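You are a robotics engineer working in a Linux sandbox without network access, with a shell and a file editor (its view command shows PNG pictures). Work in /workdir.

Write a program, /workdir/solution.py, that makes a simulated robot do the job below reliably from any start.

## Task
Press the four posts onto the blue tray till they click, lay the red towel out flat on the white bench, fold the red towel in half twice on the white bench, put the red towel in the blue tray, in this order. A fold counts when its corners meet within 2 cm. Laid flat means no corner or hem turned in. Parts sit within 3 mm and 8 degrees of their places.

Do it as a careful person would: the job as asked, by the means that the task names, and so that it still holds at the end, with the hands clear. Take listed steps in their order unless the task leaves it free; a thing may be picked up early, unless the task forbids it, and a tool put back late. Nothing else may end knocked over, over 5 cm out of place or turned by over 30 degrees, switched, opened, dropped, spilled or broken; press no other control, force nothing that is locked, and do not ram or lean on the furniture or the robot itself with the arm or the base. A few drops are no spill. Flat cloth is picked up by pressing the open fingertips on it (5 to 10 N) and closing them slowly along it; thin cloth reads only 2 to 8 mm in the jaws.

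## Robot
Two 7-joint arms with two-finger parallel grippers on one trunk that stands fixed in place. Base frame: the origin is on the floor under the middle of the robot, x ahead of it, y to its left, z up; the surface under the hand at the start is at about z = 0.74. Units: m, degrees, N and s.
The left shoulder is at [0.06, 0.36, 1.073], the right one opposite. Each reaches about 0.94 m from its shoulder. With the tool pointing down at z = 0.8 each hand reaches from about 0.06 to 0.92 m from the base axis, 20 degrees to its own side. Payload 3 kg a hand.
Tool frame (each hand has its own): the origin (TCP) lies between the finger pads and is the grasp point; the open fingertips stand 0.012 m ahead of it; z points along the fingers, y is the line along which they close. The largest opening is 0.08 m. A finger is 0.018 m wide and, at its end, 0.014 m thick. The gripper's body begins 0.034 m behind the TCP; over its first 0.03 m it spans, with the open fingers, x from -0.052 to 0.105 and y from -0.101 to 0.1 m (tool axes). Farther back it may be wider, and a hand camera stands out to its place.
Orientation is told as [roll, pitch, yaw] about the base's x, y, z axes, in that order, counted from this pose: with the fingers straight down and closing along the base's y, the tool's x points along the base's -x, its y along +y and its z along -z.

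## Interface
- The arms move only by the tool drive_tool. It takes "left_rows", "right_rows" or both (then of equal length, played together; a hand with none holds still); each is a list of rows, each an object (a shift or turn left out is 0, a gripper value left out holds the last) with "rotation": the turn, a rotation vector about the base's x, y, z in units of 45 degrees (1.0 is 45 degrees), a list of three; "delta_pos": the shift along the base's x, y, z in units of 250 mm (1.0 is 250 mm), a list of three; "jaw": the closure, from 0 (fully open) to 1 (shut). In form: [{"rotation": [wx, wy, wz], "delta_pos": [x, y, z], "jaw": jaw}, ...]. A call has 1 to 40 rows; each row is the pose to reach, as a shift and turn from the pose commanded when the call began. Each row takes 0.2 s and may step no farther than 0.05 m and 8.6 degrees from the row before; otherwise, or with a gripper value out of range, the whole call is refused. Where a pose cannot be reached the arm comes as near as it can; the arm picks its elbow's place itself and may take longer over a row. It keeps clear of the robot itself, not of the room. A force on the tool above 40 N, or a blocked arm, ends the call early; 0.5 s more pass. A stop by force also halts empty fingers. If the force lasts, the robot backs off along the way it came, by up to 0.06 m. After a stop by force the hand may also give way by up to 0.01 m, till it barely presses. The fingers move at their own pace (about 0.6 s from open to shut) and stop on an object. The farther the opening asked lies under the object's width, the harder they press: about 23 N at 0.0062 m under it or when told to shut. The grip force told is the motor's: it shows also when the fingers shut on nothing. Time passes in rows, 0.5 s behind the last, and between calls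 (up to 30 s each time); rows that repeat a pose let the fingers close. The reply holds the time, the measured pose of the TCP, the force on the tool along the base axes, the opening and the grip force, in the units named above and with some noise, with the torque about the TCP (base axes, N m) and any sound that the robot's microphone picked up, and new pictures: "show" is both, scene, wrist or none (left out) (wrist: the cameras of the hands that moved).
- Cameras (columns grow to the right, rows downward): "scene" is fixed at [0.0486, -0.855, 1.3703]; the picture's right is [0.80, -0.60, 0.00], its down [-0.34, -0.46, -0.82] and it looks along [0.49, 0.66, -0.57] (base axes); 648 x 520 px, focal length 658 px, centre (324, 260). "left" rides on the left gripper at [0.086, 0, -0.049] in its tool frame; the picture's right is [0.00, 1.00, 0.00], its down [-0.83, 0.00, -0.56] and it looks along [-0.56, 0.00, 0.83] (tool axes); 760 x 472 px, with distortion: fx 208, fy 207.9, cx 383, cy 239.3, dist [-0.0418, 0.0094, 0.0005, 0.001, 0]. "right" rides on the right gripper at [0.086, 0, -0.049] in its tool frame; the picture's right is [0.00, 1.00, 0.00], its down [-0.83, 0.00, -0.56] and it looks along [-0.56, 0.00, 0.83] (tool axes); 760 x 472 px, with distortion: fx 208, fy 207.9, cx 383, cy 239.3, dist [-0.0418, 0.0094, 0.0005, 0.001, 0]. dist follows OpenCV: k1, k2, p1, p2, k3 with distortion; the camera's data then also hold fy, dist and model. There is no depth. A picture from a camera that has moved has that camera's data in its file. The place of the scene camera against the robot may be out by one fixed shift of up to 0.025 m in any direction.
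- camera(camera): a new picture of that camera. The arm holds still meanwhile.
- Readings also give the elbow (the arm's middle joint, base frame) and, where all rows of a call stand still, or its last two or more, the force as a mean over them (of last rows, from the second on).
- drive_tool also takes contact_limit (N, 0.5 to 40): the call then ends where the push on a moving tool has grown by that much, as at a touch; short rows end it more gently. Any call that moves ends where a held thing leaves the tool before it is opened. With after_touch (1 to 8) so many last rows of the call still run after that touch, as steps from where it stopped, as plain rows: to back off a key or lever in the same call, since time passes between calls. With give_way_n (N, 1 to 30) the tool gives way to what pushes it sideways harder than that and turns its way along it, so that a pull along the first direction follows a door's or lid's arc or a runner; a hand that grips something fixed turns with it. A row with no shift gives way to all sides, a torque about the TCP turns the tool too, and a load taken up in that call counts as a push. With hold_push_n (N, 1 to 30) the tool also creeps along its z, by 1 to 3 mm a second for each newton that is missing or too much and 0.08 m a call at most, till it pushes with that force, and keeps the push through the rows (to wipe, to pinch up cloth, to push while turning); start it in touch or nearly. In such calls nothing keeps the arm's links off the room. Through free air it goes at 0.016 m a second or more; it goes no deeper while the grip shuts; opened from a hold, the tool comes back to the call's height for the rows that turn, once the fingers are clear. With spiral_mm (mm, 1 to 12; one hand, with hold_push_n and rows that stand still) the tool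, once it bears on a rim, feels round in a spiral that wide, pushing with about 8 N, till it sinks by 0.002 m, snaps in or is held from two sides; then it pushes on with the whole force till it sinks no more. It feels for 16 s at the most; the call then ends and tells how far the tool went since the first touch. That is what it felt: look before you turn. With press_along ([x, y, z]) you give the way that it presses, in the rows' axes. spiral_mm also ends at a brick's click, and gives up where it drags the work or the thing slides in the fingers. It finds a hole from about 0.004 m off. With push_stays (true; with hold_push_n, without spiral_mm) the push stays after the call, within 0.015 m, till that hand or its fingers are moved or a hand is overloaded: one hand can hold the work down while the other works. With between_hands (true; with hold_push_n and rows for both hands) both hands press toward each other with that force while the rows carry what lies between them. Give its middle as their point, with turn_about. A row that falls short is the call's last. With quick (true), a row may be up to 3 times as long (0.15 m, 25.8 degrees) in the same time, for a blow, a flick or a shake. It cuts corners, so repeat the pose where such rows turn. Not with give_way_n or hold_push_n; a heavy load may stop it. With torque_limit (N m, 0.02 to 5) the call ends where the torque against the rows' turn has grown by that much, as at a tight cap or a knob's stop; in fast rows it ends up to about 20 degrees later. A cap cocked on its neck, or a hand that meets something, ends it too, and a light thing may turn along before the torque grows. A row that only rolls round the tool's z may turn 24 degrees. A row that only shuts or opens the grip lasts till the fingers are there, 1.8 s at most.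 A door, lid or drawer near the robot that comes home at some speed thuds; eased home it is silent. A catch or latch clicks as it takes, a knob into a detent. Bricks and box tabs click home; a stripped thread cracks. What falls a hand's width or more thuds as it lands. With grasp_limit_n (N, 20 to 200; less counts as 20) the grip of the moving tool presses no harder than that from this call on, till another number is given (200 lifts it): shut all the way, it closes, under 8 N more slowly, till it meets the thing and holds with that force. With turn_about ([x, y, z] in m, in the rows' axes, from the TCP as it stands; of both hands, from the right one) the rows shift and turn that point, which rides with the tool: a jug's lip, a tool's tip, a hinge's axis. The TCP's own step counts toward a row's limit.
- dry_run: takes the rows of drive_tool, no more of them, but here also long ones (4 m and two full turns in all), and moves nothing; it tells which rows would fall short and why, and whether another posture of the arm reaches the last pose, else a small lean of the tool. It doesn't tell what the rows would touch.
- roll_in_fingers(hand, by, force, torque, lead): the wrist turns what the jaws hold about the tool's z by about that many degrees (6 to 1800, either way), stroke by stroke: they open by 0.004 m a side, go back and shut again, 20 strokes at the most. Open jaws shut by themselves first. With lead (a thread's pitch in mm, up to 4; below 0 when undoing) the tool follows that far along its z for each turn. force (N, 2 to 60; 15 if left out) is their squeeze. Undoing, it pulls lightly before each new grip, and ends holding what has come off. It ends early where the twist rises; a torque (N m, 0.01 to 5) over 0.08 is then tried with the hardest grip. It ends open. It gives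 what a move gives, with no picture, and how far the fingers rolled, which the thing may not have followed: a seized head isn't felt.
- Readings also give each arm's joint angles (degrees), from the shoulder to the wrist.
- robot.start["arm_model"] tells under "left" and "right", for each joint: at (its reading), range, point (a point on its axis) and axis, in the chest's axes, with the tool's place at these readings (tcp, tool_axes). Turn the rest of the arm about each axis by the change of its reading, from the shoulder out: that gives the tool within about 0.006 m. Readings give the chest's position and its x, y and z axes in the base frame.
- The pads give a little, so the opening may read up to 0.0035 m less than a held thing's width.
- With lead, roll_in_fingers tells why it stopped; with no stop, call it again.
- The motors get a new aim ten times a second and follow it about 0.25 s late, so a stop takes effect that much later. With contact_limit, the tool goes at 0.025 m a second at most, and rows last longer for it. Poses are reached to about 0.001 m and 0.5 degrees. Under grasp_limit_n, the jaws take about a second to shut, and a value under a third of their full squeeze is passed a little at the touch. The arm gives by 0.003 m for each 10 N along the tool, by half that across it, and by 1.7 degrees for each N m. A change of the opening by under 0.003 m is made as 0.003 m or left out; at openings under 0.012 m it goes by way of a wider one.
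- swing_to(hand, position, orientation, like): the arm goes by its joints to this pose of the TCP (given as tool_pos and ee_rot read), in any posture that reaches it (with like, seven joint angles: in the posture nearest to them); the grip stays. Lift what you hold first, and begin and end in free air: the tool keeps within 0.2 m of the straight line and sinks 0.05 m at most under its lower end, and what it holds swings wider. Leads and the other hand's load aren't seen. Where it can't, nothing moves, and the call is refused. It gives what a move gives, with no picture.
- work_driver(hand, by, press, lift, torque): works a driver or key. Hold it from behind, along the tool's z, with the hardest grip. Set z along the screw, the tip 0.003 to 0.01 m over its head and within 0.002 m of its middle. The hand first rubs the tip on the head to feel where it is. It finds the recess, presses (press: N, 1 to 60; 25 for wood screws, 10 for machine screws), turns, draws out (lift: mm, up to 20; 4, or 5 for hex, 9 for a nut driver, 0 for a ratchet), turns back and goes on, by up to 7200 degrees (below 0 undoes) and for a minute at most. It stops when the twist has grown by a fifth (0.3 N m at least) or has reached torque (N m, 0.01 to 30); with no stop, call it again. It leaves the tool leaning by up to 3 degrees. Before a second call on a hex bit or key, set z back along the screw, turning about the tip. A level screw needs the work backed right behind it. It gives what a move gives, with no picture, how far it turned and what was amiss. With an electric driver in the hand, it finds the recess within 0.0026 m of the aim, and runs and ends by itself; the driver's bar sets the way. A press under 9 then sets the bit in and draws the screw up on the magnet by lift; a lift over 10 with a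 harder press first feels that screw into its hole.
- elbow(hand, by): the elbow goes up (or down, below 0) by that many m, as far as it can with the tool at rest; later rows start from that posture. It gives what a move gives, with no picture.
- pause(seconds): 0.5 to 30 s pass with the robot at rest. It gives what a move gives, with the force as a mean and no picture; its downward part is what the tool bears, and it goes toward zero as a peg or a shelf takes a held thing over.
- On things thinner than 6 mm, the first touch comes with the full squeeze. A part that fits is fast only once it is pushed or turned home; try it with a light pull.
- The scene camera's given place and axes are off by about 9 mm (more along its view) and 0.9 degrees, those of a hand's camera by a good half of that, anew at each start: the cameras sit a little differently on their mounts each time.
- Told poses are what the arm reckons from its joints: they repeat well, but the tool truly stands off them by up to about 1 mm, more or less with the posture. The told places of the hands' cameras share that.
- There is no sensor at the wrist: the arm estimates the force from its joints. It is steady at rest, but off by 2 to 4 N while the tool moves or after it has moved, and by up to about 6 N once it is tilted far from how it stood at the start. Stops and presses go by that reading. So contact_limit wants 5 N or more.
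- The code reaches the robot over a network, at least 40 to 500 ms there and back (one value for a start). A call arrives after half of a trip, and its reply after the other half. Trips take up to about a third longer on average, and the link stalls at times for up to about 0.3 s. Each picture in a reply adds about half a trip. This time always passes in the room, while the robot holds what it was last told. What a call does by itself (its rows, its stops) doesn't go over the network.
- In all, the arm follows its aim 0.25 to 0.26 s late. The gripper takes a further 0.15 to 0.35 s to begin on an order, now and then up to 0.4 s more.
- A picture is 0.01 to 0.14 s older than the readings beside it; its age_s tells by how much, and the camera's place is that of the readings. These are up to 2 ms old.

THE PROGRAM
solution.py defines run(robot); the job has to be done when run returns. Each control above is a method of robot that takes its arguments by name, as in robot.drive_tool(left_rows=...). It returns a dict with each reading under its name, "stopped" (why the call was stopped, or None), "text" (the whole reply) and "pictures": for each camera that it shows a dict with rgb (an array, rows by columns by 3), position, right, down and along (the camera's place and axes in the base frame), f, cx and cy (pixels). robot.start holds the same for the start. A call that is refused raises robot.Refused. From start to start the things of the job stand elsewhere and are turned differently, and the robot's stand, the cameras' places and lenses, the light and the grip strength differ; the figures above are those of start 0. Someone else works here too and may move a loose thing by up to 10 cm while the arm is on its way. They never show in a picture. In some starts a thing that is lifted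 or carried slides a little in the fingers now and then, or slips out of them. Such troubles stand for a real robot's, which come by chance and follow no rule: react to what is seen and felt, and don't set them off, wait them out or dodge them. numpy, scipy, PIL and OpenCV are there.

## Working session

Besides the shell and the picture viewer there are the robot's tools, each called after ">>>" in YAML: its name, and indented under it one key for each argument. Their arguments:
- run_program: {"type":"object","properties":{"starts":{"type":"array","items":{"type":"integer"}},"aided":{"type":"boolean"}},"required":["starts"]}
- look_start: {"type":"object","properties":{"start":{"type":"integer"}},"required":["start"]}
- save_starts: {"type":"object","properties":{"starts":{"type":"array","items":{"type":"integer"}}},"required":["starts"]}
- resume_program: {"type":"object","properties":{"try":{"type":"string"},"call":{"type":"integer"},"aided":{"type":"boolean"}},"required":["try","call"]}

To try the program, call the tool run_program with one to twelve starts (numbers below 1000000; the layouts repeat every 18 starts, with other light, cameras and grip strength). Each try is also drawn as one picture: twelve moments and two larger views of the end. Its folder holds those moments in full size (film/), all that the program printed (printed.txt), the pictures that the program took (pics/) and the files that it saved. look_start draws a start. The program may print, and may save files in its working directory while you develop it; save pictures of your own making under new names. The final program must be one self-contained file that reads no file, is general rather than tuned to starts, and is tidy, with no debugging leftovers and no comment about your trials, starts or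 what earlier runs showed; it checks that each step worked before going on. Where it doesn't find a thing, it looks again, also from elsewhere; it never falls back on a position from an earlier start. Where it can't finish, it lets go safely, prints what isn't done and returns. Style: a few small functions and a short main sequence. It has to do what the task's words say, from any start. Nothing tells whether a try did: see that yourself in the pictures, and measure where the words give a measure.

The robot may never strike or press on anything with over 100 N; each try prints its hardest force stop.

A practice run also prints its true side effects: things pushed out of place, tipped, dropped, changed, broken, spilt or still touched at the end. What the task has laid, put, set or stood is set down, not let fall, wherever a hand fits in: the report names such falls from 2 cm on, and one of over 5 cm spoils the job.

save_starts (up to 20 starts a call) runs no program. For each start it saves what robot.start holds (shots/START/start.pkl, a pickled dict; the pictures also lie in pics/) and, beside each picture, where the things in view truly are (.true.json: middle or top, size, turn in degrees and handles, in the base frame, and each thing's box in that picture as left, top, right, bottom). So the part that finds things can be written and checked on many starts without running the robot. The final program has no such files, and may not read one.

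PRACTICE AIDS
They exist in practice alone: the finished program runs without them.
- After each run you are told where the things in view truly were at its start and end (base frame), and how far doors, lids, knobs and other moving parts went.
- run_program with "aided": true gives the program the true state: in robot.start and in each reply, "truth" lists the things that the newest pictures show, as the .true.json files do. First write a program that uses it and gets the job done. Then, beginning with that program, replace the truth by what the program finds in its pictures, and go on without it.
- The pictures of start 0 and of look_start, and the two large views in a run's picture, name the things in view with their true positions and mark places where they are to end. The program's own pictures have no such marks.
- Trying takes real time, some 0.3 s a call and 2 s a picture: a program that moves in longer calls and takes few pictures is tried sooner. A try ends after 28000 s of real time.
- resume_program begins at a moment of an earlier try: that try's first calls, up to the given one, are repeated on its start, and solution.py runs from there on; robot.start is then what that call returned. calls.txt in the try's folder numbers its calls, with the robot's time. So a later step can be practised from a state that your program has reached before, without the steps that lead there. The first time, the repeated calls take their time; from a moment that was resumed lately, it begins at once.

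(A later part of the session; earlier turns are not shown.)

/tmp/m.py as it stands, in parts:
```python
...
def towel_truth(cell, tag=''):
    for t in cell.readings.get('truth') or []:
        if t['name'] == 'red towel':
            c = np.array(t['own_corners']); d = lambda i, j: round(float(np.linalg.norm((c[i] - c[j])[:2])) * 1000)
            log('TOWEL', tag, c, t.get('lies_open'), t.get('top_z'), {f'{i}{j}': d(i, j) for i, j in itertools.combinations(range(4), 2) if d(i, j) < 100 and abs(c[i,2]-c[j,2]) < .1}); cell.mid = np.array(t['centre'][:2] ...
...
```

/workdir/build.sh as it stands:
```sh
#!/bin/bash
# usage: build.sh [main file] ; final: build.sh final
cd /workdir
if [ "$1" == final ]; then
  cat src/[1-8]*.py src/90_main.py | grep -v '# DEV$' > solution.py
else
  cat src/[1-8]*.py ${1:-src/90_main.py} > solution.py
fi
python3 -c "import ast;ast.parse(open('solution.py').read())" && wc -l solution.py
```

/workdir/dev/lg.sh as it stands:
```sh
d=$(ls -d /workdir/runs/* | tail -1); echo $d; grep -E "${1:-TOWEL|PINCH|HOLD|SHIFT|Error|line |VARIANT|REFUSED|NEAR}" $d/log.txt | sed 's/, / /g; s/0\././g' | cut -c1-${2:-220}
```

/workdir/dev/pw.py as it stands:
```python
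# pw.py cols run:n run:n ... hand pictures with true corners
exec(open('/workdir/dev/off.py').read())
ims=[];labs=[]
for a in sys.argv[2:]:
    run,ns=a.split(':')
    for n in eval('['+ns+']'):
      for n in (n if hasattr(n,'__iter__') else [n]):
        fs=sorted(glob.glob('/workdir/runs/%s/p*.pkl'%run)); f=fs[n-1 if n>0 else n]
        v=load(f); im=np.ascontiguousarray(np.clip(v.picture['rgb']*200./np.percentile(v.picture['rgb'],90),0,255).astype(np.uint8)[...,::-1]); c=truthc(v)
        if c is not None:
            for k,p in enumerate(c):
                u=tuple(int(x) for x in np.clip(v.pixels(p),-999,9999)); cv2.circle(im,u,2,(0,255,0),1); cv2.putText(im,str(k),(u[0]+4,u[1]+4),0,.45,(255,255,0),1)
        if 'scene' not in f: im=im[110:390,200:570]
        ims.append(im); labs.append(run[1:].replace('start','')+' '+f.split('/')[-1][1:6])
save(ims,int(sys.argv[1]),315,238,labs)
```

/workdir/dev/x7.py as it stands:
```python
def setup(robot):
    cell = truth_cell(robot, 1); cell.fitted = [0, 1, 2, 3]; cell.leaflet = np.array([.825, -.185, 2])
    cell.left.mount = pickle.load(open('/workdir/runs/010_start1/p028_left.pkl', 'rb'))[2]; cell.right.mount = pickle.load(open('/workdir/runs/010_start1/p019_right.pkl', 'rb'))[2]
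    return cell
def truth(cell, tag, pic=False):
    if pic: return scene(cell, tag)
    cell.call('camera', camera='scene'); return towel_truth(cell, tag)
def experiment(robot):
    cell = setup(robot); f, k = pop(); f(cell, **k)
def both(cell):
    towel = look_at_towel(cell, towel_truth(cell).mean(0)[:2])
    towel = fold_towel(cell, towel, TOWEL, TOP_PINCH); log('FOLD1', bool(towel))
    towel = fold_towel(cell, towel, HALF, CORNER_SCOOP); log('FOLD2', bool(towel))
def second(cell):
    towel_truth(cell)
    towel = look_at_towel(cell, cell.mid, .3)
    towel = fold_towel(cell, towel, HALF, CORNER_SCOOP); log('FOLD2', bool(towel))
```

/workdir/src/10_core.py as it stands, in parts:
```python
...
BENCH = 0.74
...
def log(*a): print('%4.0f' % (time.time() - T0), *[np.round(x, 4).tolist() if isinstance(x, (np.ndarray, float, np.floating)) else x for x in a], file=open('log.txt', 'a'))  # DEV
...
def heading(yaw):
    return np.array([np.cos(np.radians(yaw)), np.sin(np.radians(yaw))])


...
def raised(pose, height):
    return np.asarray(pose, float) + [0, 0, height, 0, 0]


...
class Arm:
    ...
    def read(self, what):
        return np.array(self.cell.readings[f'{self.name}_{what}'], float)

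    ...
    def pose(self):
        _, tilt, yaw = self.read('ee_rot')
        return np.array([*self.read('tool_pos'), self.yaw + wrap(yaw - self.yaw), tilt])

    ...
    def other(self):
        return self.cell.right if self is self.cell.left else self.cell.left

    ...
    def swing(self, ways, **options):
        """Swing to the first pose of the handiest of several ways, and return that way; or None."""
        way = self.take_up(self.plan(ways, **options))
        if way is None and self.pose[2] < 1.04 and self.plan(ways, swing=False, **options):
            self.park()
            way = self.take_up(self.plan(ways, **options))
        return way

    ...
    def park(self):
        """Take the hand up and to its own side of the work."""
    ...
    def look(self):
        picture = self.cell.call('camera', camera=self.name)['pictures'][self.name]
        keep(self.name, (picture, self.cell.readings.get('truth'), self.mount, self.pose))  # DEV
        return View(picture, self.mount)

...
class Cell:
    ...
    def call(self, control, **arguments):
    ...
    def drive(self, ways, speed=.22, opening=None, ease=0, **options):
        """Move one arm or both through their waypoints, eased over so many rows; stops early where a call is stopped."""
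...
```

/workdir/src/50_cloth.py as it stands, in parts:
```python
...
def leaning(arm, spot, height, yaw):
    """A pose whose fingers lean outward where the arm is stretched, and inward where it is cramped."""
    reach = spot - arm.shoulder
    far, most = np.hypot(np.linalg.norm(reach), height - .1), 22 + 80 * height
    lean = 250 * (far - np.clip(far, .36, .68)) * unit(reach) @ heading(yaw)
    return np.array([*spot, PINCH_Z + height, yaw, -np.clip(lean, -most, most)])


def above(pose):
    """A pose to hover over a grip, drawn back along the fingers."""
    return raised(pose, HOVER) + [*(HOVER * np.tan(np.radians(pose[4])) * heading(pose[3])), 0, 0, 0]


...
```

View /workdir/v/a.png

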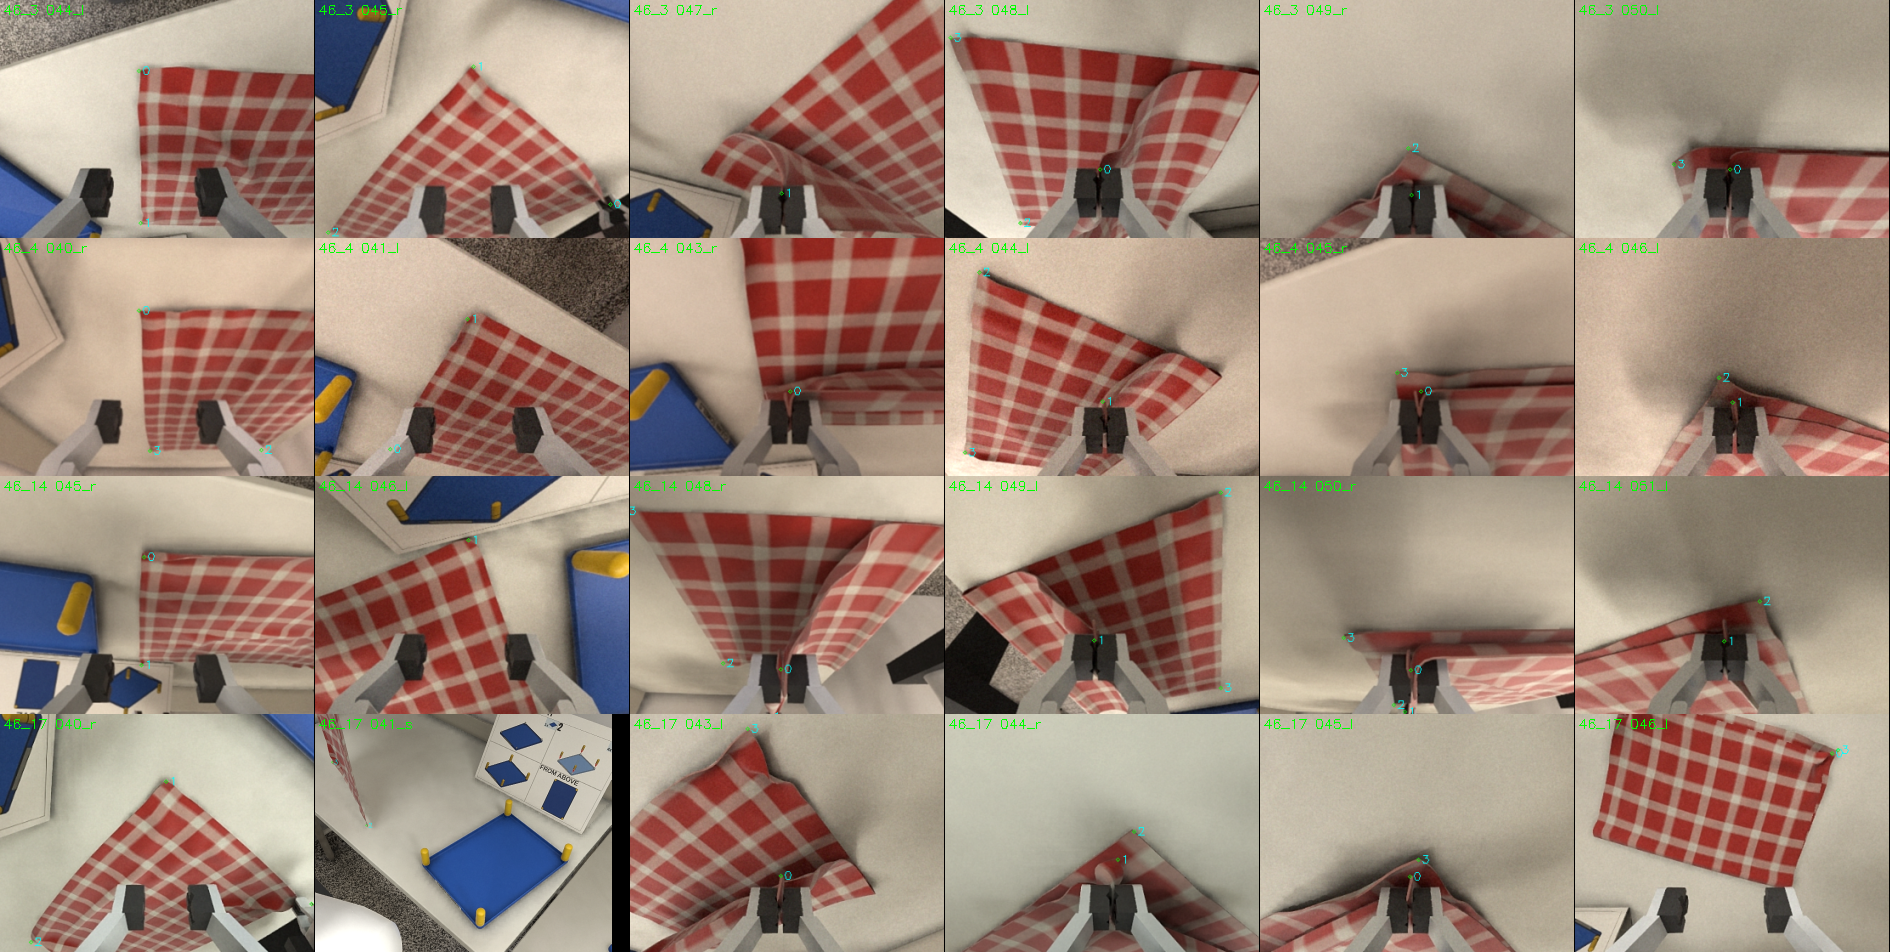

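```bash
cd /workdir; cat >> dev/x7.py <<'E'
def jaws(cell, arm, e, widths, rolls=None, **o):
    """inner finger stays; e = direction to the outer finger"""
    rolls = np.zeros(len(widths)) + (0 if rolls is None else rolls); w0 = widths[0]
    rows = [{'jaw': float(1 - w / .08), 'delta_pos': [*((w - w0) / 2 * heading(e) / .25).tolist(), 0.], 'rotation': [*(heading(e + 90) * r / 45).tolist(), 0.]} for w, r in zip(widths, rolls)]
    return cell.call('drive_tool', **{f'{arm.name}_rows': rows}, **o)
def lab(cell, tests):
    for name, idx, e, side, a, b, opening, roll, force, release in tests:
        arm = getattr(cell, name); c = truth(cell, 'start')
        tip = c[idx, :2].mean(0) if isinstance(idx, list) else np.array(idx); idx = idx if isinstance(idx, list) else []
        def rel(tag, pic=False):
            if pic: arm.look(); c = towel_truth(cell)
            else: c = truth(cell, '')
            r = np.c_[(c[idx, :2] - tip) @ np.column_stack([heading(e), heading(side)]), c[idx, 2] - BENCH]
            log('REL', tag, (1000 * r).round().astype(int), 'h', round(1000 * (arm.pose[2] - BENCH), 1), 'w', arm.read('grip_width'), 'Fz', arm.read('ft_force')[2], 'M', round(arm.read('ft_torque')[:2] @ heading(e + 90), 2))
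        spot = tip - a * heading(side) - (b - opening / 2) * heading(e)
        grips = [leaning(arm, spot, 0, side + f) + [0, 0, 0, 0, t] for t in (0, -15, 15) for f in (180, 0)]
        arm.other.park(); way = arm.swing([[above(g), g] for g in grips], extra=[0, 1, .5, 1.5, .5, 1.5], opening=opening); g = way[1]
        log('REL ----', name, idx, e, a, b, opening, roll, force, release, g[3:]); rel('before')
        cell.drive({arm: [raised(g, .03), raised(g, .005)]}, speed=.12, opening=opening)
        jaws(cell, arm, e, [opening] * 6, roll, hold_push_n=force); log('REL pressed', round(1000 * (arm.pose[2] - BENCH), 1), arm.read('ft_force'), round(arm.read('ft_torque')[:2] @ heading(e + 90), 2))
        r = jaws(cell, arm, e, [*np.linspace(opening, 0, 10), 0], [*np.linspace(0, roll, 10), roll], hold_push_n=force)
        if r['stopped']: log('REL STOP', arm.read('grip_width')); jaws(cell, arm, e, [*np.linspace(arm.read('grip_width'), 0, 7), 0], hold_push_n=force)
        rel('closed', True); g = np.array([*arm.pose[:2], *g[2:]]); back = np.r_[-heading(e) - heading(side), 0, 0, 0]
        cell.drive({arm: [raised(g, .02), raised(g, .09) + .025 * back]}, speed=.12); rel('lifted', True)
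        cell.drive({arm: [raised(g, .02), raised(g, .002)]}, speed=.12)
        if release: jaws(cell, arm, e, [0] * 4 + [*np.linspace(.012, opening, 6)], hold_push_n=release)
        else: jaws(cell, arm, e, [0, .015, .03, opening])
        cell.drive({arm: [raised(g, .06)]}, speed=.1); rel('away', True); cell.drive({arm: [above(g)]})
E
echo "lab, dict(tests=[('right',[0,3],-1,-91,.012,.05,.056,2,10,0), ('right',[1,2],179,-91,.012,.05,.056,2,10,0), ('left',(.405,.213),179,89,.012,.05,.056,2,10,0), ('right',[0,3],-1,-91,.012,.05,.056,3,10,4)])" > dev/queue; cat dev/x_base.py dev/x7.py > /tmp/m.py; ./build.sh /tmp/m.py
```

```text
1342 solution.py
```

>>> resume_program:
  try: "040_start1"
  call: 184
  aided: true

```text
start 1: the program ran to its end; ended at 454 s after 59 calls; force stops 0; side effects: none; picture: runs/047_start1/film.png
truly, at the start (base frame, m): blue tray middle [0.63, -0.227, 0.755], turned 88.0 degrees; yellow post middle [0.491, 0.0, 0.75], turned -133.0 degrees; yellow post middle [0.749, 0.073, 0.75], turned 139.0 degrees; yellow post middle [0.622, 0.064, 0.75], turned -41.0 degrees; yellow post middle [0.4, -0.058, 0.75], turned 81.0 degrees; red towel middle [0.621, 0.287, 0.761], its own corners [[0.538, 0.173, 0.741], [0.605, 0.211, 0.742], [0.756, 0.262, 0.741], [0.588, 0.446, 0.741]], 24% lying open; white bench top [0.693, 0.17, 0.74], turned 90.0 degrees; towel tray top [0.63, -0.227, 0.745], turned 88.0 degrees; leaflet middle [0.914, -0.182, 0.873], turned -89.0 degrees
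truly, at the end (base frame, m): blue tray middle [0.631, -0.226, 0.755], turned 88.0 degrees; yellow post middle [0.782, -0.344, 0.784], turned -139.0 degrees; yellow post middle [0.474, -0.336, 0.784], turned 48.0 degrees; yellow post middle [0.48, -0.108, 0.784], turned 119.0 degrees; yellow post middle [0.788, -0.116, 0.784], turned 138.0 degrees; red towel middle [0.578, 0.085, 0.743], its own corners [[0.737, -0.035, 0.741], [0.448, -0.011, 0.741], [0.4, -0.032, 0.747], [0.736, -0.026, 0.758]], 48% lying open; white bench top [0.693, 0.17, 0.74], turned 90.0 degrees; towel tray top [0.631, -0.226, 0.745], turned 88.0 degrees; leaflet middle [0.914, -0.182, 0.873], turned -89.0 degrees
```

```bash
cd /workdir; bash dev/lg.sh 'REL|Error|line |HOLD'; python3 dev/pw.py 6 "$(ls runs | tail -1):range(1,13)"
```

```text
/workdir/runs/047_start1
  11 REL ---- right [0 3] -1 .012 .05 .056 2 10 0 [89.0 -8.6767]
  12 REL before [[4 -1 1] [-4 1 5]] h 125.7 w .036 Fz .5 M -.15
  27 REL pressed 15.1 [-2.7 -2.9 9.7] .23
  51 REL closed [[-46 -6 2] [-45 -19 29]] h 15.4 w .0068 Fz 7.9 M .12
  66 REL lifted [[-75 -30 86] [-77 -43 114]] h 99.9 w .0036 Fz .2 M .28
  99 REL away [[-11 -1 1] [-11 -8 25]] h 76.0 w .0565 Fz .7 M .11
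 106 REL ---- right [1 2] 179 .012 .05 .056 2 10 0 [89.0 .0]
 107 REL before [[1 3 1] [-1 -3 21]] h 125.5 w .0565 Fz .5 M -.18
 124 REL pressed 13.9 [-.8 -2.1 1.1] -.28
 140 REL closed [[-50 -5 2] [-33 -9 31]] h 14.5 w .0068 Fz 9.0 M -.02
 155 REL lifted [[-74 -30 88] [-61 -30 118]] h 101.7 w .0032 Fz .0 M .11
 191 REL away [[-41 -5 1] [-7 -12 42]] h 75.9 w .0562 Fz -.8 M -.21
 199 REL ---- left [] 179 .012 .05 .056 2 10 0 [269.0 15.0]
 200 REL before [] h 125.8 w .0356 Fz -.6 M -.15
 213 REL pressed 15.1 [-2.8 -.6 1.6] -.38
 234 REL closed [] h 15.3 w .0029 Fz 8.8 M -.03
 249 REL lifted [] h 103.7 w .0025 Fz -2.7 M -.07
 273 REL away [] h 75.6 w .0554 Fz -2.2 M -.02
 283 REL ---- right [0 3] -1 .012 .05 .056 3 10 4 [89.0 -8.3935]
 284 REL before [[4 2 1] [-4 -2 20]] h 125.6 w .0562 Fz -.3 M .13
 293 REL pressed 15.5 [-5.2 -5.6 9.8] -.03
 310 REL closed [[-48 -1 4] [-42 -17 32]] h 15.6 w .0036 Fz 9.4 M .21
 321 REL lifted [[-74 -25 88] [-71 -41 116]] h 99.3 w .0036 Fz -.1 M .31
 353 REL away [[-5 5 1] [-6 -4 18]] h 74.8 w .0562 Fz -.2 M .15
```

```bash
cd /workdir; ls; ls src dev runs | head -120; wc -l src/*.py; cat build.sh
```

```text
build.sh
dev
pics
runs
shots
solution.py
src
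start0
v
dev:
all.sh
base0.py
feas.py
fitik.py
geo.py
grid.py
kin.py
lg.sh
line50.py
line60.py
m1.py
m_posts.py
mont.py
off.py
old50.py
old60.py
pads.py
pv.py
pw.py
queue
seq.py
show.py
t1.py
t2.py
t3.py
t4.py
t5.py
tA.py
tB.py
tcal.py
tdiag.py
tleaf.py
tout.py
tplan.py
tshape.py
tshow.py
tvis.py
vis.py
wrist.py
x1.py
x2.py
x3.py
x4.py
x5.py
x6.py
x7.py
x_base.py
x_fold.py
z50.py
z60.py

runs:
002_start0
003_start1
003_start4
004_start0
004_start10
004_start14
004_start16
004_start2
004_start4
004_start5
004_start7
005_start0
005_start1
005_start3
006_start0
006_start1
006_start2
006_start3
007_start0
007_start10
007_start16
007_start2
007_start3
007_start9
009_start27
009_start45
009_start9
010_start1
010_start11
010_start17
010_start2
010_start4
010_start7
011_start1
012_start1
013_start1
014_start1
015_start1
016_start1
017_start1
018_start1
019_start1
020_start1
021_start1
022_start1
023_start1
024_start1
025_start1
026_start1
027_start1
028_start1
029_start1
030_start1
031_start1
032_start1
033_start1
034_start1
035_start1
036_start1
037_start1
038_start1
039_start1
040_start1
041_start1
042_start1
043_start1
044_start1
  358 src/10_core.py
  233 src/20_vision.py
  224 src/30_posts.py
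   85 src/40_outline.py
  203 src/50_cloth.py
  167 src/60_towel.py
 1270 total
#!/bin/bash
# usage: build.sh [main file] ; final: build.sh final
cd /workdir
if [ "$1" == final ]; then
  cat src/[1-8]*.py src/90_main.py | grep -v '# DEV$' > solution.py
else
  cat src/[1-8]*.py ${1:-src/90_main.py} > solution.py
fi
python3 -c "import ast;ast.parse(open('solution.py').read())" && wc -l solution.py
```

```bash
cd /workdir; cat src/10_core.py
```

```text
"""Fit four posts to a tray, spread a towel, fold it twice and lay it in the tray.

A pose is (x, y, z, yaw, tilt): the TCP's place, the turn about the vertical and the lean about
the line along which the fingers close. Units are m, degrees, N and s.
"""
import itertools
from collections import namedtuple

import cv2
import numpy as np
from scipy.ndimage import minimum_filter1d
from scipy.optimize import least_squares
from scipy.spatial import cKDTree
from scipy.spatial.transform import Rotation
import pickle, time, traceback  # DEV

BENCH = 0.74
BENCH_DEPTH, BENCH_LEFT = 0.67, 1.01  # its depth, and how far it runs on to the left of the tray
TRAY_HALF = np.array([0.125, 0.165])
TRAY_FLOOR, TRAY_RIM, PIN_TOP = BENCH + 0.005, BENCH + 0.016, BENCH + 0.03
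PINS = np.array([(1, 1), (1, -1), (-1, -1), (-1, 1)]) * [0.1147, 0.1547]
POST_LENGTH, POST_RADIUS = 0.055, 0.0102
LEAFLET_HALF, LEAFLET_HEIGHT, LEAFLET_SLOPE = 0.21, 0.27, 57
TOWEL = np.array([0.35, 0.5])
T0 = time.time()  # DEV
def log(*a): print('%4.0f' % (time.time() - T0), *[np.round(x, 4).tolist() if isinstance(x, (np.ndarray, float, np.floating)) else x for x in a], file=open('log.txt', 'a'))  # DEV
def keep(name, thing, n=[0]): n[0] += 1; pickle.dump(thing, open(f'p{n[0]:03d}_{name}.pkl', 'wb')); log('kept', n[0], name)  # DEV


class Unfinished(Exception):
    """A step of the job could not be done."""


# ---------------------------------------------------------------- geometry

def heading(yaw):
    return np.array([np.cos(np.radians(yaw)), np.sin(np.radians(yaw))])


def bearing(vector):
    return np.degrees(np.arctan2(vector[1], vector[0]))


def unit(vector):
    return vector / max(np.linalg.norm(vector), 1e-9)


def wrap(angle):
    return (angle + 180) % 360 - 180


def spin(yaw):
    """The 2 x 2 matrix of a turn in the bench's plane."""
    return np.column_stack([heading(yaw), heading(yaw + 90)])


def tool_axes(pose, roll=0):
    pose = np.asarray(pose, float)
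    angles = np.stack([np.zeros(pose.shape[:-1]) + roll, pose[..., 4], pose[..., 3]], -1)
    return Rotation.from_euler('xyz', angles, degrees=True).as_matrix() * [-1, 1, -1]


def raised(pose, height):
    return np.asarray(pose, float) + [0, 0, height, 0, 0]


def densify(ways, step, turn):
    """Cut ways (count, waypoints, 5) into equally many short steps; the first pose is left out."""
    poses = []
    for a, b in zip(ways.swapaxes(0, 1), ways.swapaxes(0, 1)[1:]):
        need = max(np.linalg.norm((b - a)[:, :3], axis=1).max() / step,
                   np.linalg.norm((b - a)[:, 3:], axis=1).max() / turn, 1)
        count = int(np.ceil(need))
        poses += [a + (b - a) * k / count for k in range(1, count + 1)]
    return np.stack(poses, 1)


# ---------------------------------------------------------------- the arms

# Spheres (x, y, z, radius in the tool's frame) that cover the hand, its camera and the wrist.
HAND = np.array([(0, y, z, r) for y in (-.078, -.04, 0, .04, .078) for z, r in ((-.056, .023), (-.082, .031))]
                + [(-.04, 0, -.067, .017), (-.04, 0, -.088, .017), (.095, 0, -.069, .019), (.06, 0, -.085, .012),
                   (0, .05, -.13, .045), (0, -.05, -.13, .045), (0, 0, -.15, .055), (0, 0, -.2, .06), (0, 0, -.25, .06)])
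CAMERA = np.array([0.086, 0, -0.049])
MAX_OPENING = 0.08
# Postures from which the search for joint angles sets out.
POSTURES = np.array([(-swivel, 25, swivel, 110, twist, 50, roll) for swivel, twist in ((0, 0), (30, -60), (-30, 60), (0, 80), (0, -80))
                     for roll in (-150, -45, 60)], float)


def gap_between(ours, theirs, radii):
    """The least gap between the spheres of two arms. The links count slimmer here, for the robot guards them itself."""
    radii = np.minimum(radii, .07)
    return (np.linalg.norm(ours[:, :, None] - theirs[:, None], axis=3) - radii[:, None] - radii).min((1, 2)) - .012


class Arm:
    """One arm: its latest readings, its kinematics and the correction of its camera's mount."""

    def __init__(self, cell, name):
        model, chest = cell.robot.start['arm_model'][name], np.array(cell.robot.start['chest position'])
        self.cell, self.name, self.side = cell, name, 1 if name == 'left' else -1
        self.zero = np.array(model['at'])
        self.low, self.high = np.array(model['range']).T + [[7], [-7]]
        self.low[3], self.high[3], self.low[5] = 38, self.high[3] + 3, -8
        self.points, self.axes = np.array(model['point']) + chest, np.array(model['axis'])
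        self.tcp, self.frame = np.array(model['tcp']) + chest, np.array(model['tool_axes']).T
        self.shoulder = self.points[0, :2]
        self.mount = np.zeros(6)
        self.yaw, self.aim = 0.0, None

    def read(self, what):
        return np.array(self.cell.readings[f'{self.name}_{what}'], float)

    @property
    def pose(self):
        _, tilt, yaw = self.read('ee_rot')
        return np.array([*self.read('tool_pos'), self.yaw + wrap(yaw - self.yaw), tilt])

    @property
    def origin(self):
        """The place and the tool axes that rows count from: those last commanded if known, else those measured."""
        if self.aim is not None and np.linalg.norm((self.aim - self.pose)[:3]) < .005:
            return self.aim[:3], tool_axes(self.aim)
        return self.pose[:3], tool_axes(self.pose, self.read('ee_rot')[0])

    @property
    def other(self):
        return self.cell.right if self is self.cell.left else self.cell.left

    def forward(self, joints):
        """TCPs, tool axes, joint points and joint axes for many sets of joint angles."""
        turn, shift = np.tile(np.eye(3), (len(joints), 1, 1)), np.zeros((len(joints), 3))
        points, axes = [], []
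        for point, axis, change in zip(self.points, self.axes, (joints - self.zero).T):
            points.append(turn @ point + shift)
            axes.append(turn @ axis)
            turn = turn @ Rotation.from_rotvec(np.outer(change, axis), degrees=True).as_matrix()
            shift = points[-1] - turn @ point
        return turn @ self.tcp + shift, turn @ self.frame, np.stack(points, 1), np.stack(axes, 1)

    def inverse(self, poses, joints, rounds=4):
        """Joint angles that reach the poses by the least change from those given; and which poses are reached."""
        wanted = tool_axes(poses)
        for left in range(rounds, -1, -1):
            tcp, frame, points, axes = self.forward(joints)
            twist = Rotation.from_matrix(wanted @ frame.swapaxes(1, 2)).as_rotvec()
            error = np.hstack([poses[:, :3] - tcp, .25 * twist])
            if not left:
                return joints, np.linalg.norm(error, axis=1) < .002
            jacobian = np.concatenate([np.cross(axes, tcp[:, None] - points), .25 * axes], 2)
            change = jacobian @ np.linalg.solve(jacobian.swapaxes(1, 2) @ jacobian + 2e-4 * np.eye(6), error[..., None])
            change = np.degrees(change[..., 0])
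            joints = np.clip(joints + change / np.maximum(1, np.abs(change).max(1)[:, None] / 25), self.low, self.high)

    def spheres(self, joints, opening):
        """Centres and radii of spheres round the fingers, the hand and the forearm."""
        fingers = [(0, side * (opening / 2 + out), z, r) for side in (-1, 1)
                   for out, z, r in ((.007, .001, .009), (.012, -.02, .012))]
        hand = np.vstack([fingers, HAND])
        tcp, frame, points, axes = self.forward(joints)
        wrist, elbow, across = points[:, 5], points[:, 3], .07 * axes[:, 5]
        links = [wrist, wrist + across, wrist - across, .7 * wrist + .3 * elbow, .35 * wrist + .65 * elbow, elbow]
        centres = np.hstack([tcp[:, None] + hand[:, :3] @ frame.swapaxes(1, 2), np.stack(links, 1)])
        return centres, np.r_[hand[:, 3], .085, .075, .075, .1, .09, .11]

    def discomfort(self, joints, opening, margin=.001, alone=False):
        """How near postures come to things and to the joints' limits: infinite where the arm would touch."""
        centres, radii = self.spheres(joints, opening)
        gaps = self.cell.clearance(centres) - radii
        if not alone:
            others = self.other.spheres(self.other.read('joint angles')[None], MAX_OPENING)[0]
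            gaps = np.where(gap_between(centres, others, radii)[:, None] > 0, gaps, 0)
        slack = np.minimum(joints - self.low, self.high - joints).min(1)
        strain = np.maximum(0, 1 - slack / 25) + np.maximum(0, np.abs(joints[:, 2]) / 40 - .5)
        strain += np.maximum(0, 1 - gaps[:, 4:14].min(1) / .03) + 2 * np.maximum(0, 1 - gaps[:, 18:].min(1) / .05)
        return np.where(gaps.min(1) > margin, strain, np.inf)

    def rate(self, ways, joints, opening=MAX_OPENING, alone=False):
        """The worst discomfort along each way, begun in its own posture; infinite where the arm can't follow."""
        costs, joints = np.zeros(len(ways)), joints.copy()
        for poses in densify(ways, .04, 12).swapaxes(0, 1):
            alive = np.isfinite(costs)
            if alive.any():
                joints[alive], reached = self.inverse(poses[alive], joints[alive])
                here = np.where(reached, self.discomfort(joints[alive], opening, alone=alone), np.inf)
                costs[alive] = np.maximum(costs[alive], here)
        return costs

    def rate_swings(self, postures):
        """The cost of going by the joints from the present posture to each of others."""
        start, costs = self.read('joint angles'), np.zeros(len(postures))
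        ends = self.forward(np.vstack([start, postures]))[0]
        for part in np.arange(.1, .95, .1):
            joints = start + part * (postures - start)
            tcp = self.forward(joints)[0]
            astray = np.linalg.norm(tcp - (1 - part) * ends[0] - part * ends[1:], axis=1) > .18
            astray |= tcp[:, 2] < np.minimum(ends[0, 2], ends[1:, 2]) - .04
            costs[astray | np.isinf(self.discomfort(joints, MAX_OPENING, margin=.02, alone=True))] = np.inf
        return costs + np.abs(postures - start).max(1) / 200

    def plan(self, ways, extra=0, swing=True, worst=4, count=4, **options):
        """Postures in which to begin some of the ways, as (cost, posture, way), the best first."""
        ways = np.array([[way[0], *way] for way in ways], float)
        extra = np.repeat(np.zeros(len(ways)) + extra, len(POSTURES))
        ways, seeds = np.repeat(ways, len(POSTURES), 0), np.tile(POSTURES, (len(ways), 1))
        seeds[:, 0] -= self.side * bearing((ways[:, 0, :2] - self.shoulder).T)
        postures, reached = self.inverse(ways[:, 0], seeds, rounds=20)
        costs = np.where(reached, extra, np.inf)
        if reached.any():
            costs[reached] += self.rate(ways[reached], postures[reached], **options)
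        good = costs - extra < worst
        costs[~good] = np.inf
        if good.any() and swing:
            costs[good] += self.rate_swings(postures[good])
        log('plan', self.name, len(ways), reached.sum(), good.sum(), np.isfinite(costs).sum(), costs.min(), 'q', postures[costs.argmin()].round())  # DEV
        return [(costs[k], postures[k], ways[k, 1:]) for k in np.argsort(costs)[:count] if np.isfinite(costs[k])]

    def swing(self, ways, **options):
        """Swing to the first pose of the handiest of several ways, and return that way; or None."""
        way = self.take_up(self.plan(ways, **options))
        if way is None and self.pose[2] < 1.04 and self.plan(ways, swing=False, **options):
            self.park()
            way = self.take_up(self.plan(ways, **options))
        return way

    def take_up(self, plans):
        for _, posture, way in plans:
            try:
                reply = self.cell.call('swing_to', hand=self.name, position=way[0, :3].tolist(), like=posture.tolist(),
                                       orientation=[0.0, float(way[0, 4]), float(wrap(way[0, 3]))])
            except self.cell.robot.Refused as e:  # DEV
                log('REFUSED', e); continue  # DEV
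            except self.cell.robot.Refused:
                continue
            self.yaw, self.aim = way[0, 3], None if reply['stopped'] else way[0]
            return None if reply['stopped'] else way
        return None

    def park(self):
        """Take the hand up and to its own side of the work."""
        home = np.array([.42, self.cell.tray[1] + (.72 if self.side > 0 else -.05), 1.05, 0, 15])
        if np.linalg.norm((self.pose - home)[:3]) < .01 or self.take_up(self.plan([[home]])) is not None:
            return
        self.move([[*self.pose[:2], max(1, self.pose[2]), self.pose[3], 15]])
        if self.take_up(self.plan([[home]]) + self.plan([[home]], swing=False)) is None:
            raise Unfinished(f'the {self.name} hand could not be moved aside')

    def move(self, way, **options):
        return self.cell.drive({self: way}, **options)

    def set_jaws(self, openings, **options):
        rows = [{'jaw': float(1 - opening / MAX_OPENING)} for opening in openings]
        return self.cell.call('drive_tool', **{f'{self.name}_rows': rows}, **options)

    def look(self):
        picture = self.cell.call('camera', camera=self.name)['pictures'][self.name]
        keep(self.name, (picture, self.cell.readings.get('truth'), self.mount, self.pose))  # DEV
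        return View(picture, self.mount)

    def look_at(self, spot, distance, yaws=(0,), tilts=(15, 0, -15, -30)):
        """A picture of a spot on the bench, from as steep above as the arm can manage; or None."""
        ways, extra = [], []
        for yaw, tilt in itertools.product(yaws, tilts):
            axes = tool_axes([0, 0, 0, yaw, tilt])
            eye = np.array([*spot, BENCH]) - distance * axes @ [-.36, 0, .93]
            ways.append([(*(eye - axes @ CAMERA), yaw, tilt)])
            extra.append((tilts[0] - tilt) / 15)
        return None if self.swing(ways, extra=extra) is None else self.look()


class Cell:
    """The robot and what is known of the things round it."""

    def __init__(self, robot):
        self.robot, self.readings = robot, dict(robot.start)
        self.left, self.right = Arm(self, 'left'), Arm(self, 'right')
        self.tray = self.leaflet = self.heap = self.front = self.end = None
        self.loose, self.fitted = [], []

    def call(self, control, **arguments):
        reply = getattr(self.robot, control)(**arguments)
        self.readings.update(reply)
        if reply.get('stopped') or 'hold_push_n' in arguments:
            self.left.aim = self.right.aim = None
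        if control != 'camera':  # DEV
            for arm in (self.left, self.right):  # DEV
                if f'{arm.name}_rows' in arguments or arguments.get('hand') == arm.name: log('  t', reply['time_s'], arm.name, arm.pose, 'F', arm.read('ft_force'), 'w', arm.read('grip_width'), arm.read('grip_force'), 'q', arm.read('joint angles').round())  # DEV
            extra = [l for l in reply['text'].split('\n') if not l.startswith(('left', 'right', 'chest', 'time_s'))]  # DEV
            if extra: log('     ', extra)  # DEV
        return reply

    def drive(self, ways, speed=.22, opening=None, ease=0, **options):
        """Move one arm or both through their waypoints, eased over so many rows; stops early where a call is stopped."""
        arms = list(ways)
        paths = densify(np.array([[arm.pose, *ways[arm]] for arm in arms], float), speed * .2, 8)
        while True:
            turned = np.abs(paths[:, :40 - ease, 3] - [[arm.pose[3]] for arm in arms]).max(0)
            count = max(1, np.cumprod(turned < 160).sum())
            rows = {}
            for arm, path in zip(arms, paths[:, :count]):
                place, axes = arm.origin
                padded = np.vstack([*[arm.pose] * ease, path, *[path[-1]] * ease])
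                path = np.mean([padded[lag:lag + count + ease] for lag in range(ease + 1)], 0)
                turns = Rotation.from_matrix(tool_axes(path) @ axes.T).as_rotvec(degrees=True) / 45
                shifts = (path[:, :3] - place) / .25
                jaw = {} if opening is None else {'jaw': float(1 - opening / MAX_OPENING)}
                rows[f'{arm.name}_rows'] = [{'delta_pos': s.tolist(), 'rotation': t.tolist(), **jaw}
                                            for s, t in zip(shifts, turns)]
                arm.yaw, arm.aim = (arm.pose[3] + path[-1, 3]) / 2, None if arm.aim is None else path[-1]
            reply = self.call('drive_tool', **rows, **options)
            for arm in arms:
                arm.yaw = arm.pose[3]
            paths = paths[:, count:]
            if reply['stopped'] or not paths.shape[1]:
                return reply
            if any(np.linalg.norm(path[0, :3] - arm.pose[:3]) > .049 for arm, path in zip(arms, paths)):
                return {**reply, 'stopped': 'the arm fell short'}

    def pins(self):
        return self.tray[:2] + PINS @ spin(self.tray[2]).T

    def beside_tray(self, spots):
        """How far spots lie outside the tray's outline (below 0 inside)."""
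        return (np.abs((spots - self.tray[:2]) @ spin(self.tray[2])) - TRAY_HALF).max(-1)

    def before_leaflet(self, spots, z):
        if self.leaflet is None:
            return np.ones(spots.shape[:-1])
        behind, aside = np.moveaxis((spots - self.leaflet[:2]) @ spin(self.leaflet[2]), -1, 0)
        up, out = heading(LEAFLET_SLOPE)
        beyond = np.maximum(np.abs(aside) - LEAFLET_HALF, z - BENCH - LEAFLET_HEIGHT)
        return np.maximum(up * (z - BENCH) - out * behind, beyond) - .004

    def from_heap(self, spots):
        return self.heap.query(spots)[0] if self.heap else np.ones(spots.shape[:-1])

    def clearance(self, points):
        """Distance of points from the bench, the walls and the rigid things on the bench."""
        spots, z = points[..., :2], points[..., 2]
        gaps = [z - BENCH, self.before_leaflet(spots, z), np.hypot(self.from_heap(spots), np.maximum(z - BENCH - .02, 0))]
        for arm in (self.left, self.right):
            gaps.append(np.hypot(np.linalg.norm(spots - arm.shoulder, axis=-1), np.maximum(z - 1.1, 0)) - .115)
        if self.front is not None:
            gaps += [self.front + BENCH_DEPTH - spots[..., 0], self.end - spots[..., 1]]
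        if self.tray is not None:
            outside = self.beside_tray(spots)
            gaps += [np.hypot(np.maximum(np.abs(outside + .002) - .002, 0), np.maximum(z - TRAY_RIM, 0)),
                     np.maximum(outside, z - TRAY_FLOOR)]
            for index, pin in enumerate(self.pins()):
                top, radius = (TRAY_RIM + .047, .011) if index in self.fitted else (PIN_TOP - .008, .009)
                gaps.append(np.hypot(np.linalg.norm(spots - pin, axis=-1), np.maximum(z - top, 0)) - radius)
        for post in self.loose:
            along, across = np.moveaxis((spots - post[:2]) @ spin(post[2]), -1, 0)
            gaps.append(np.sqrt(np.maximum(np.abs(along) - .02, 0) ** 2 + across ** 2 + (z - BENCH - .01) ** 2) - .011)
        return np.minimum.reduce(gaps)
```

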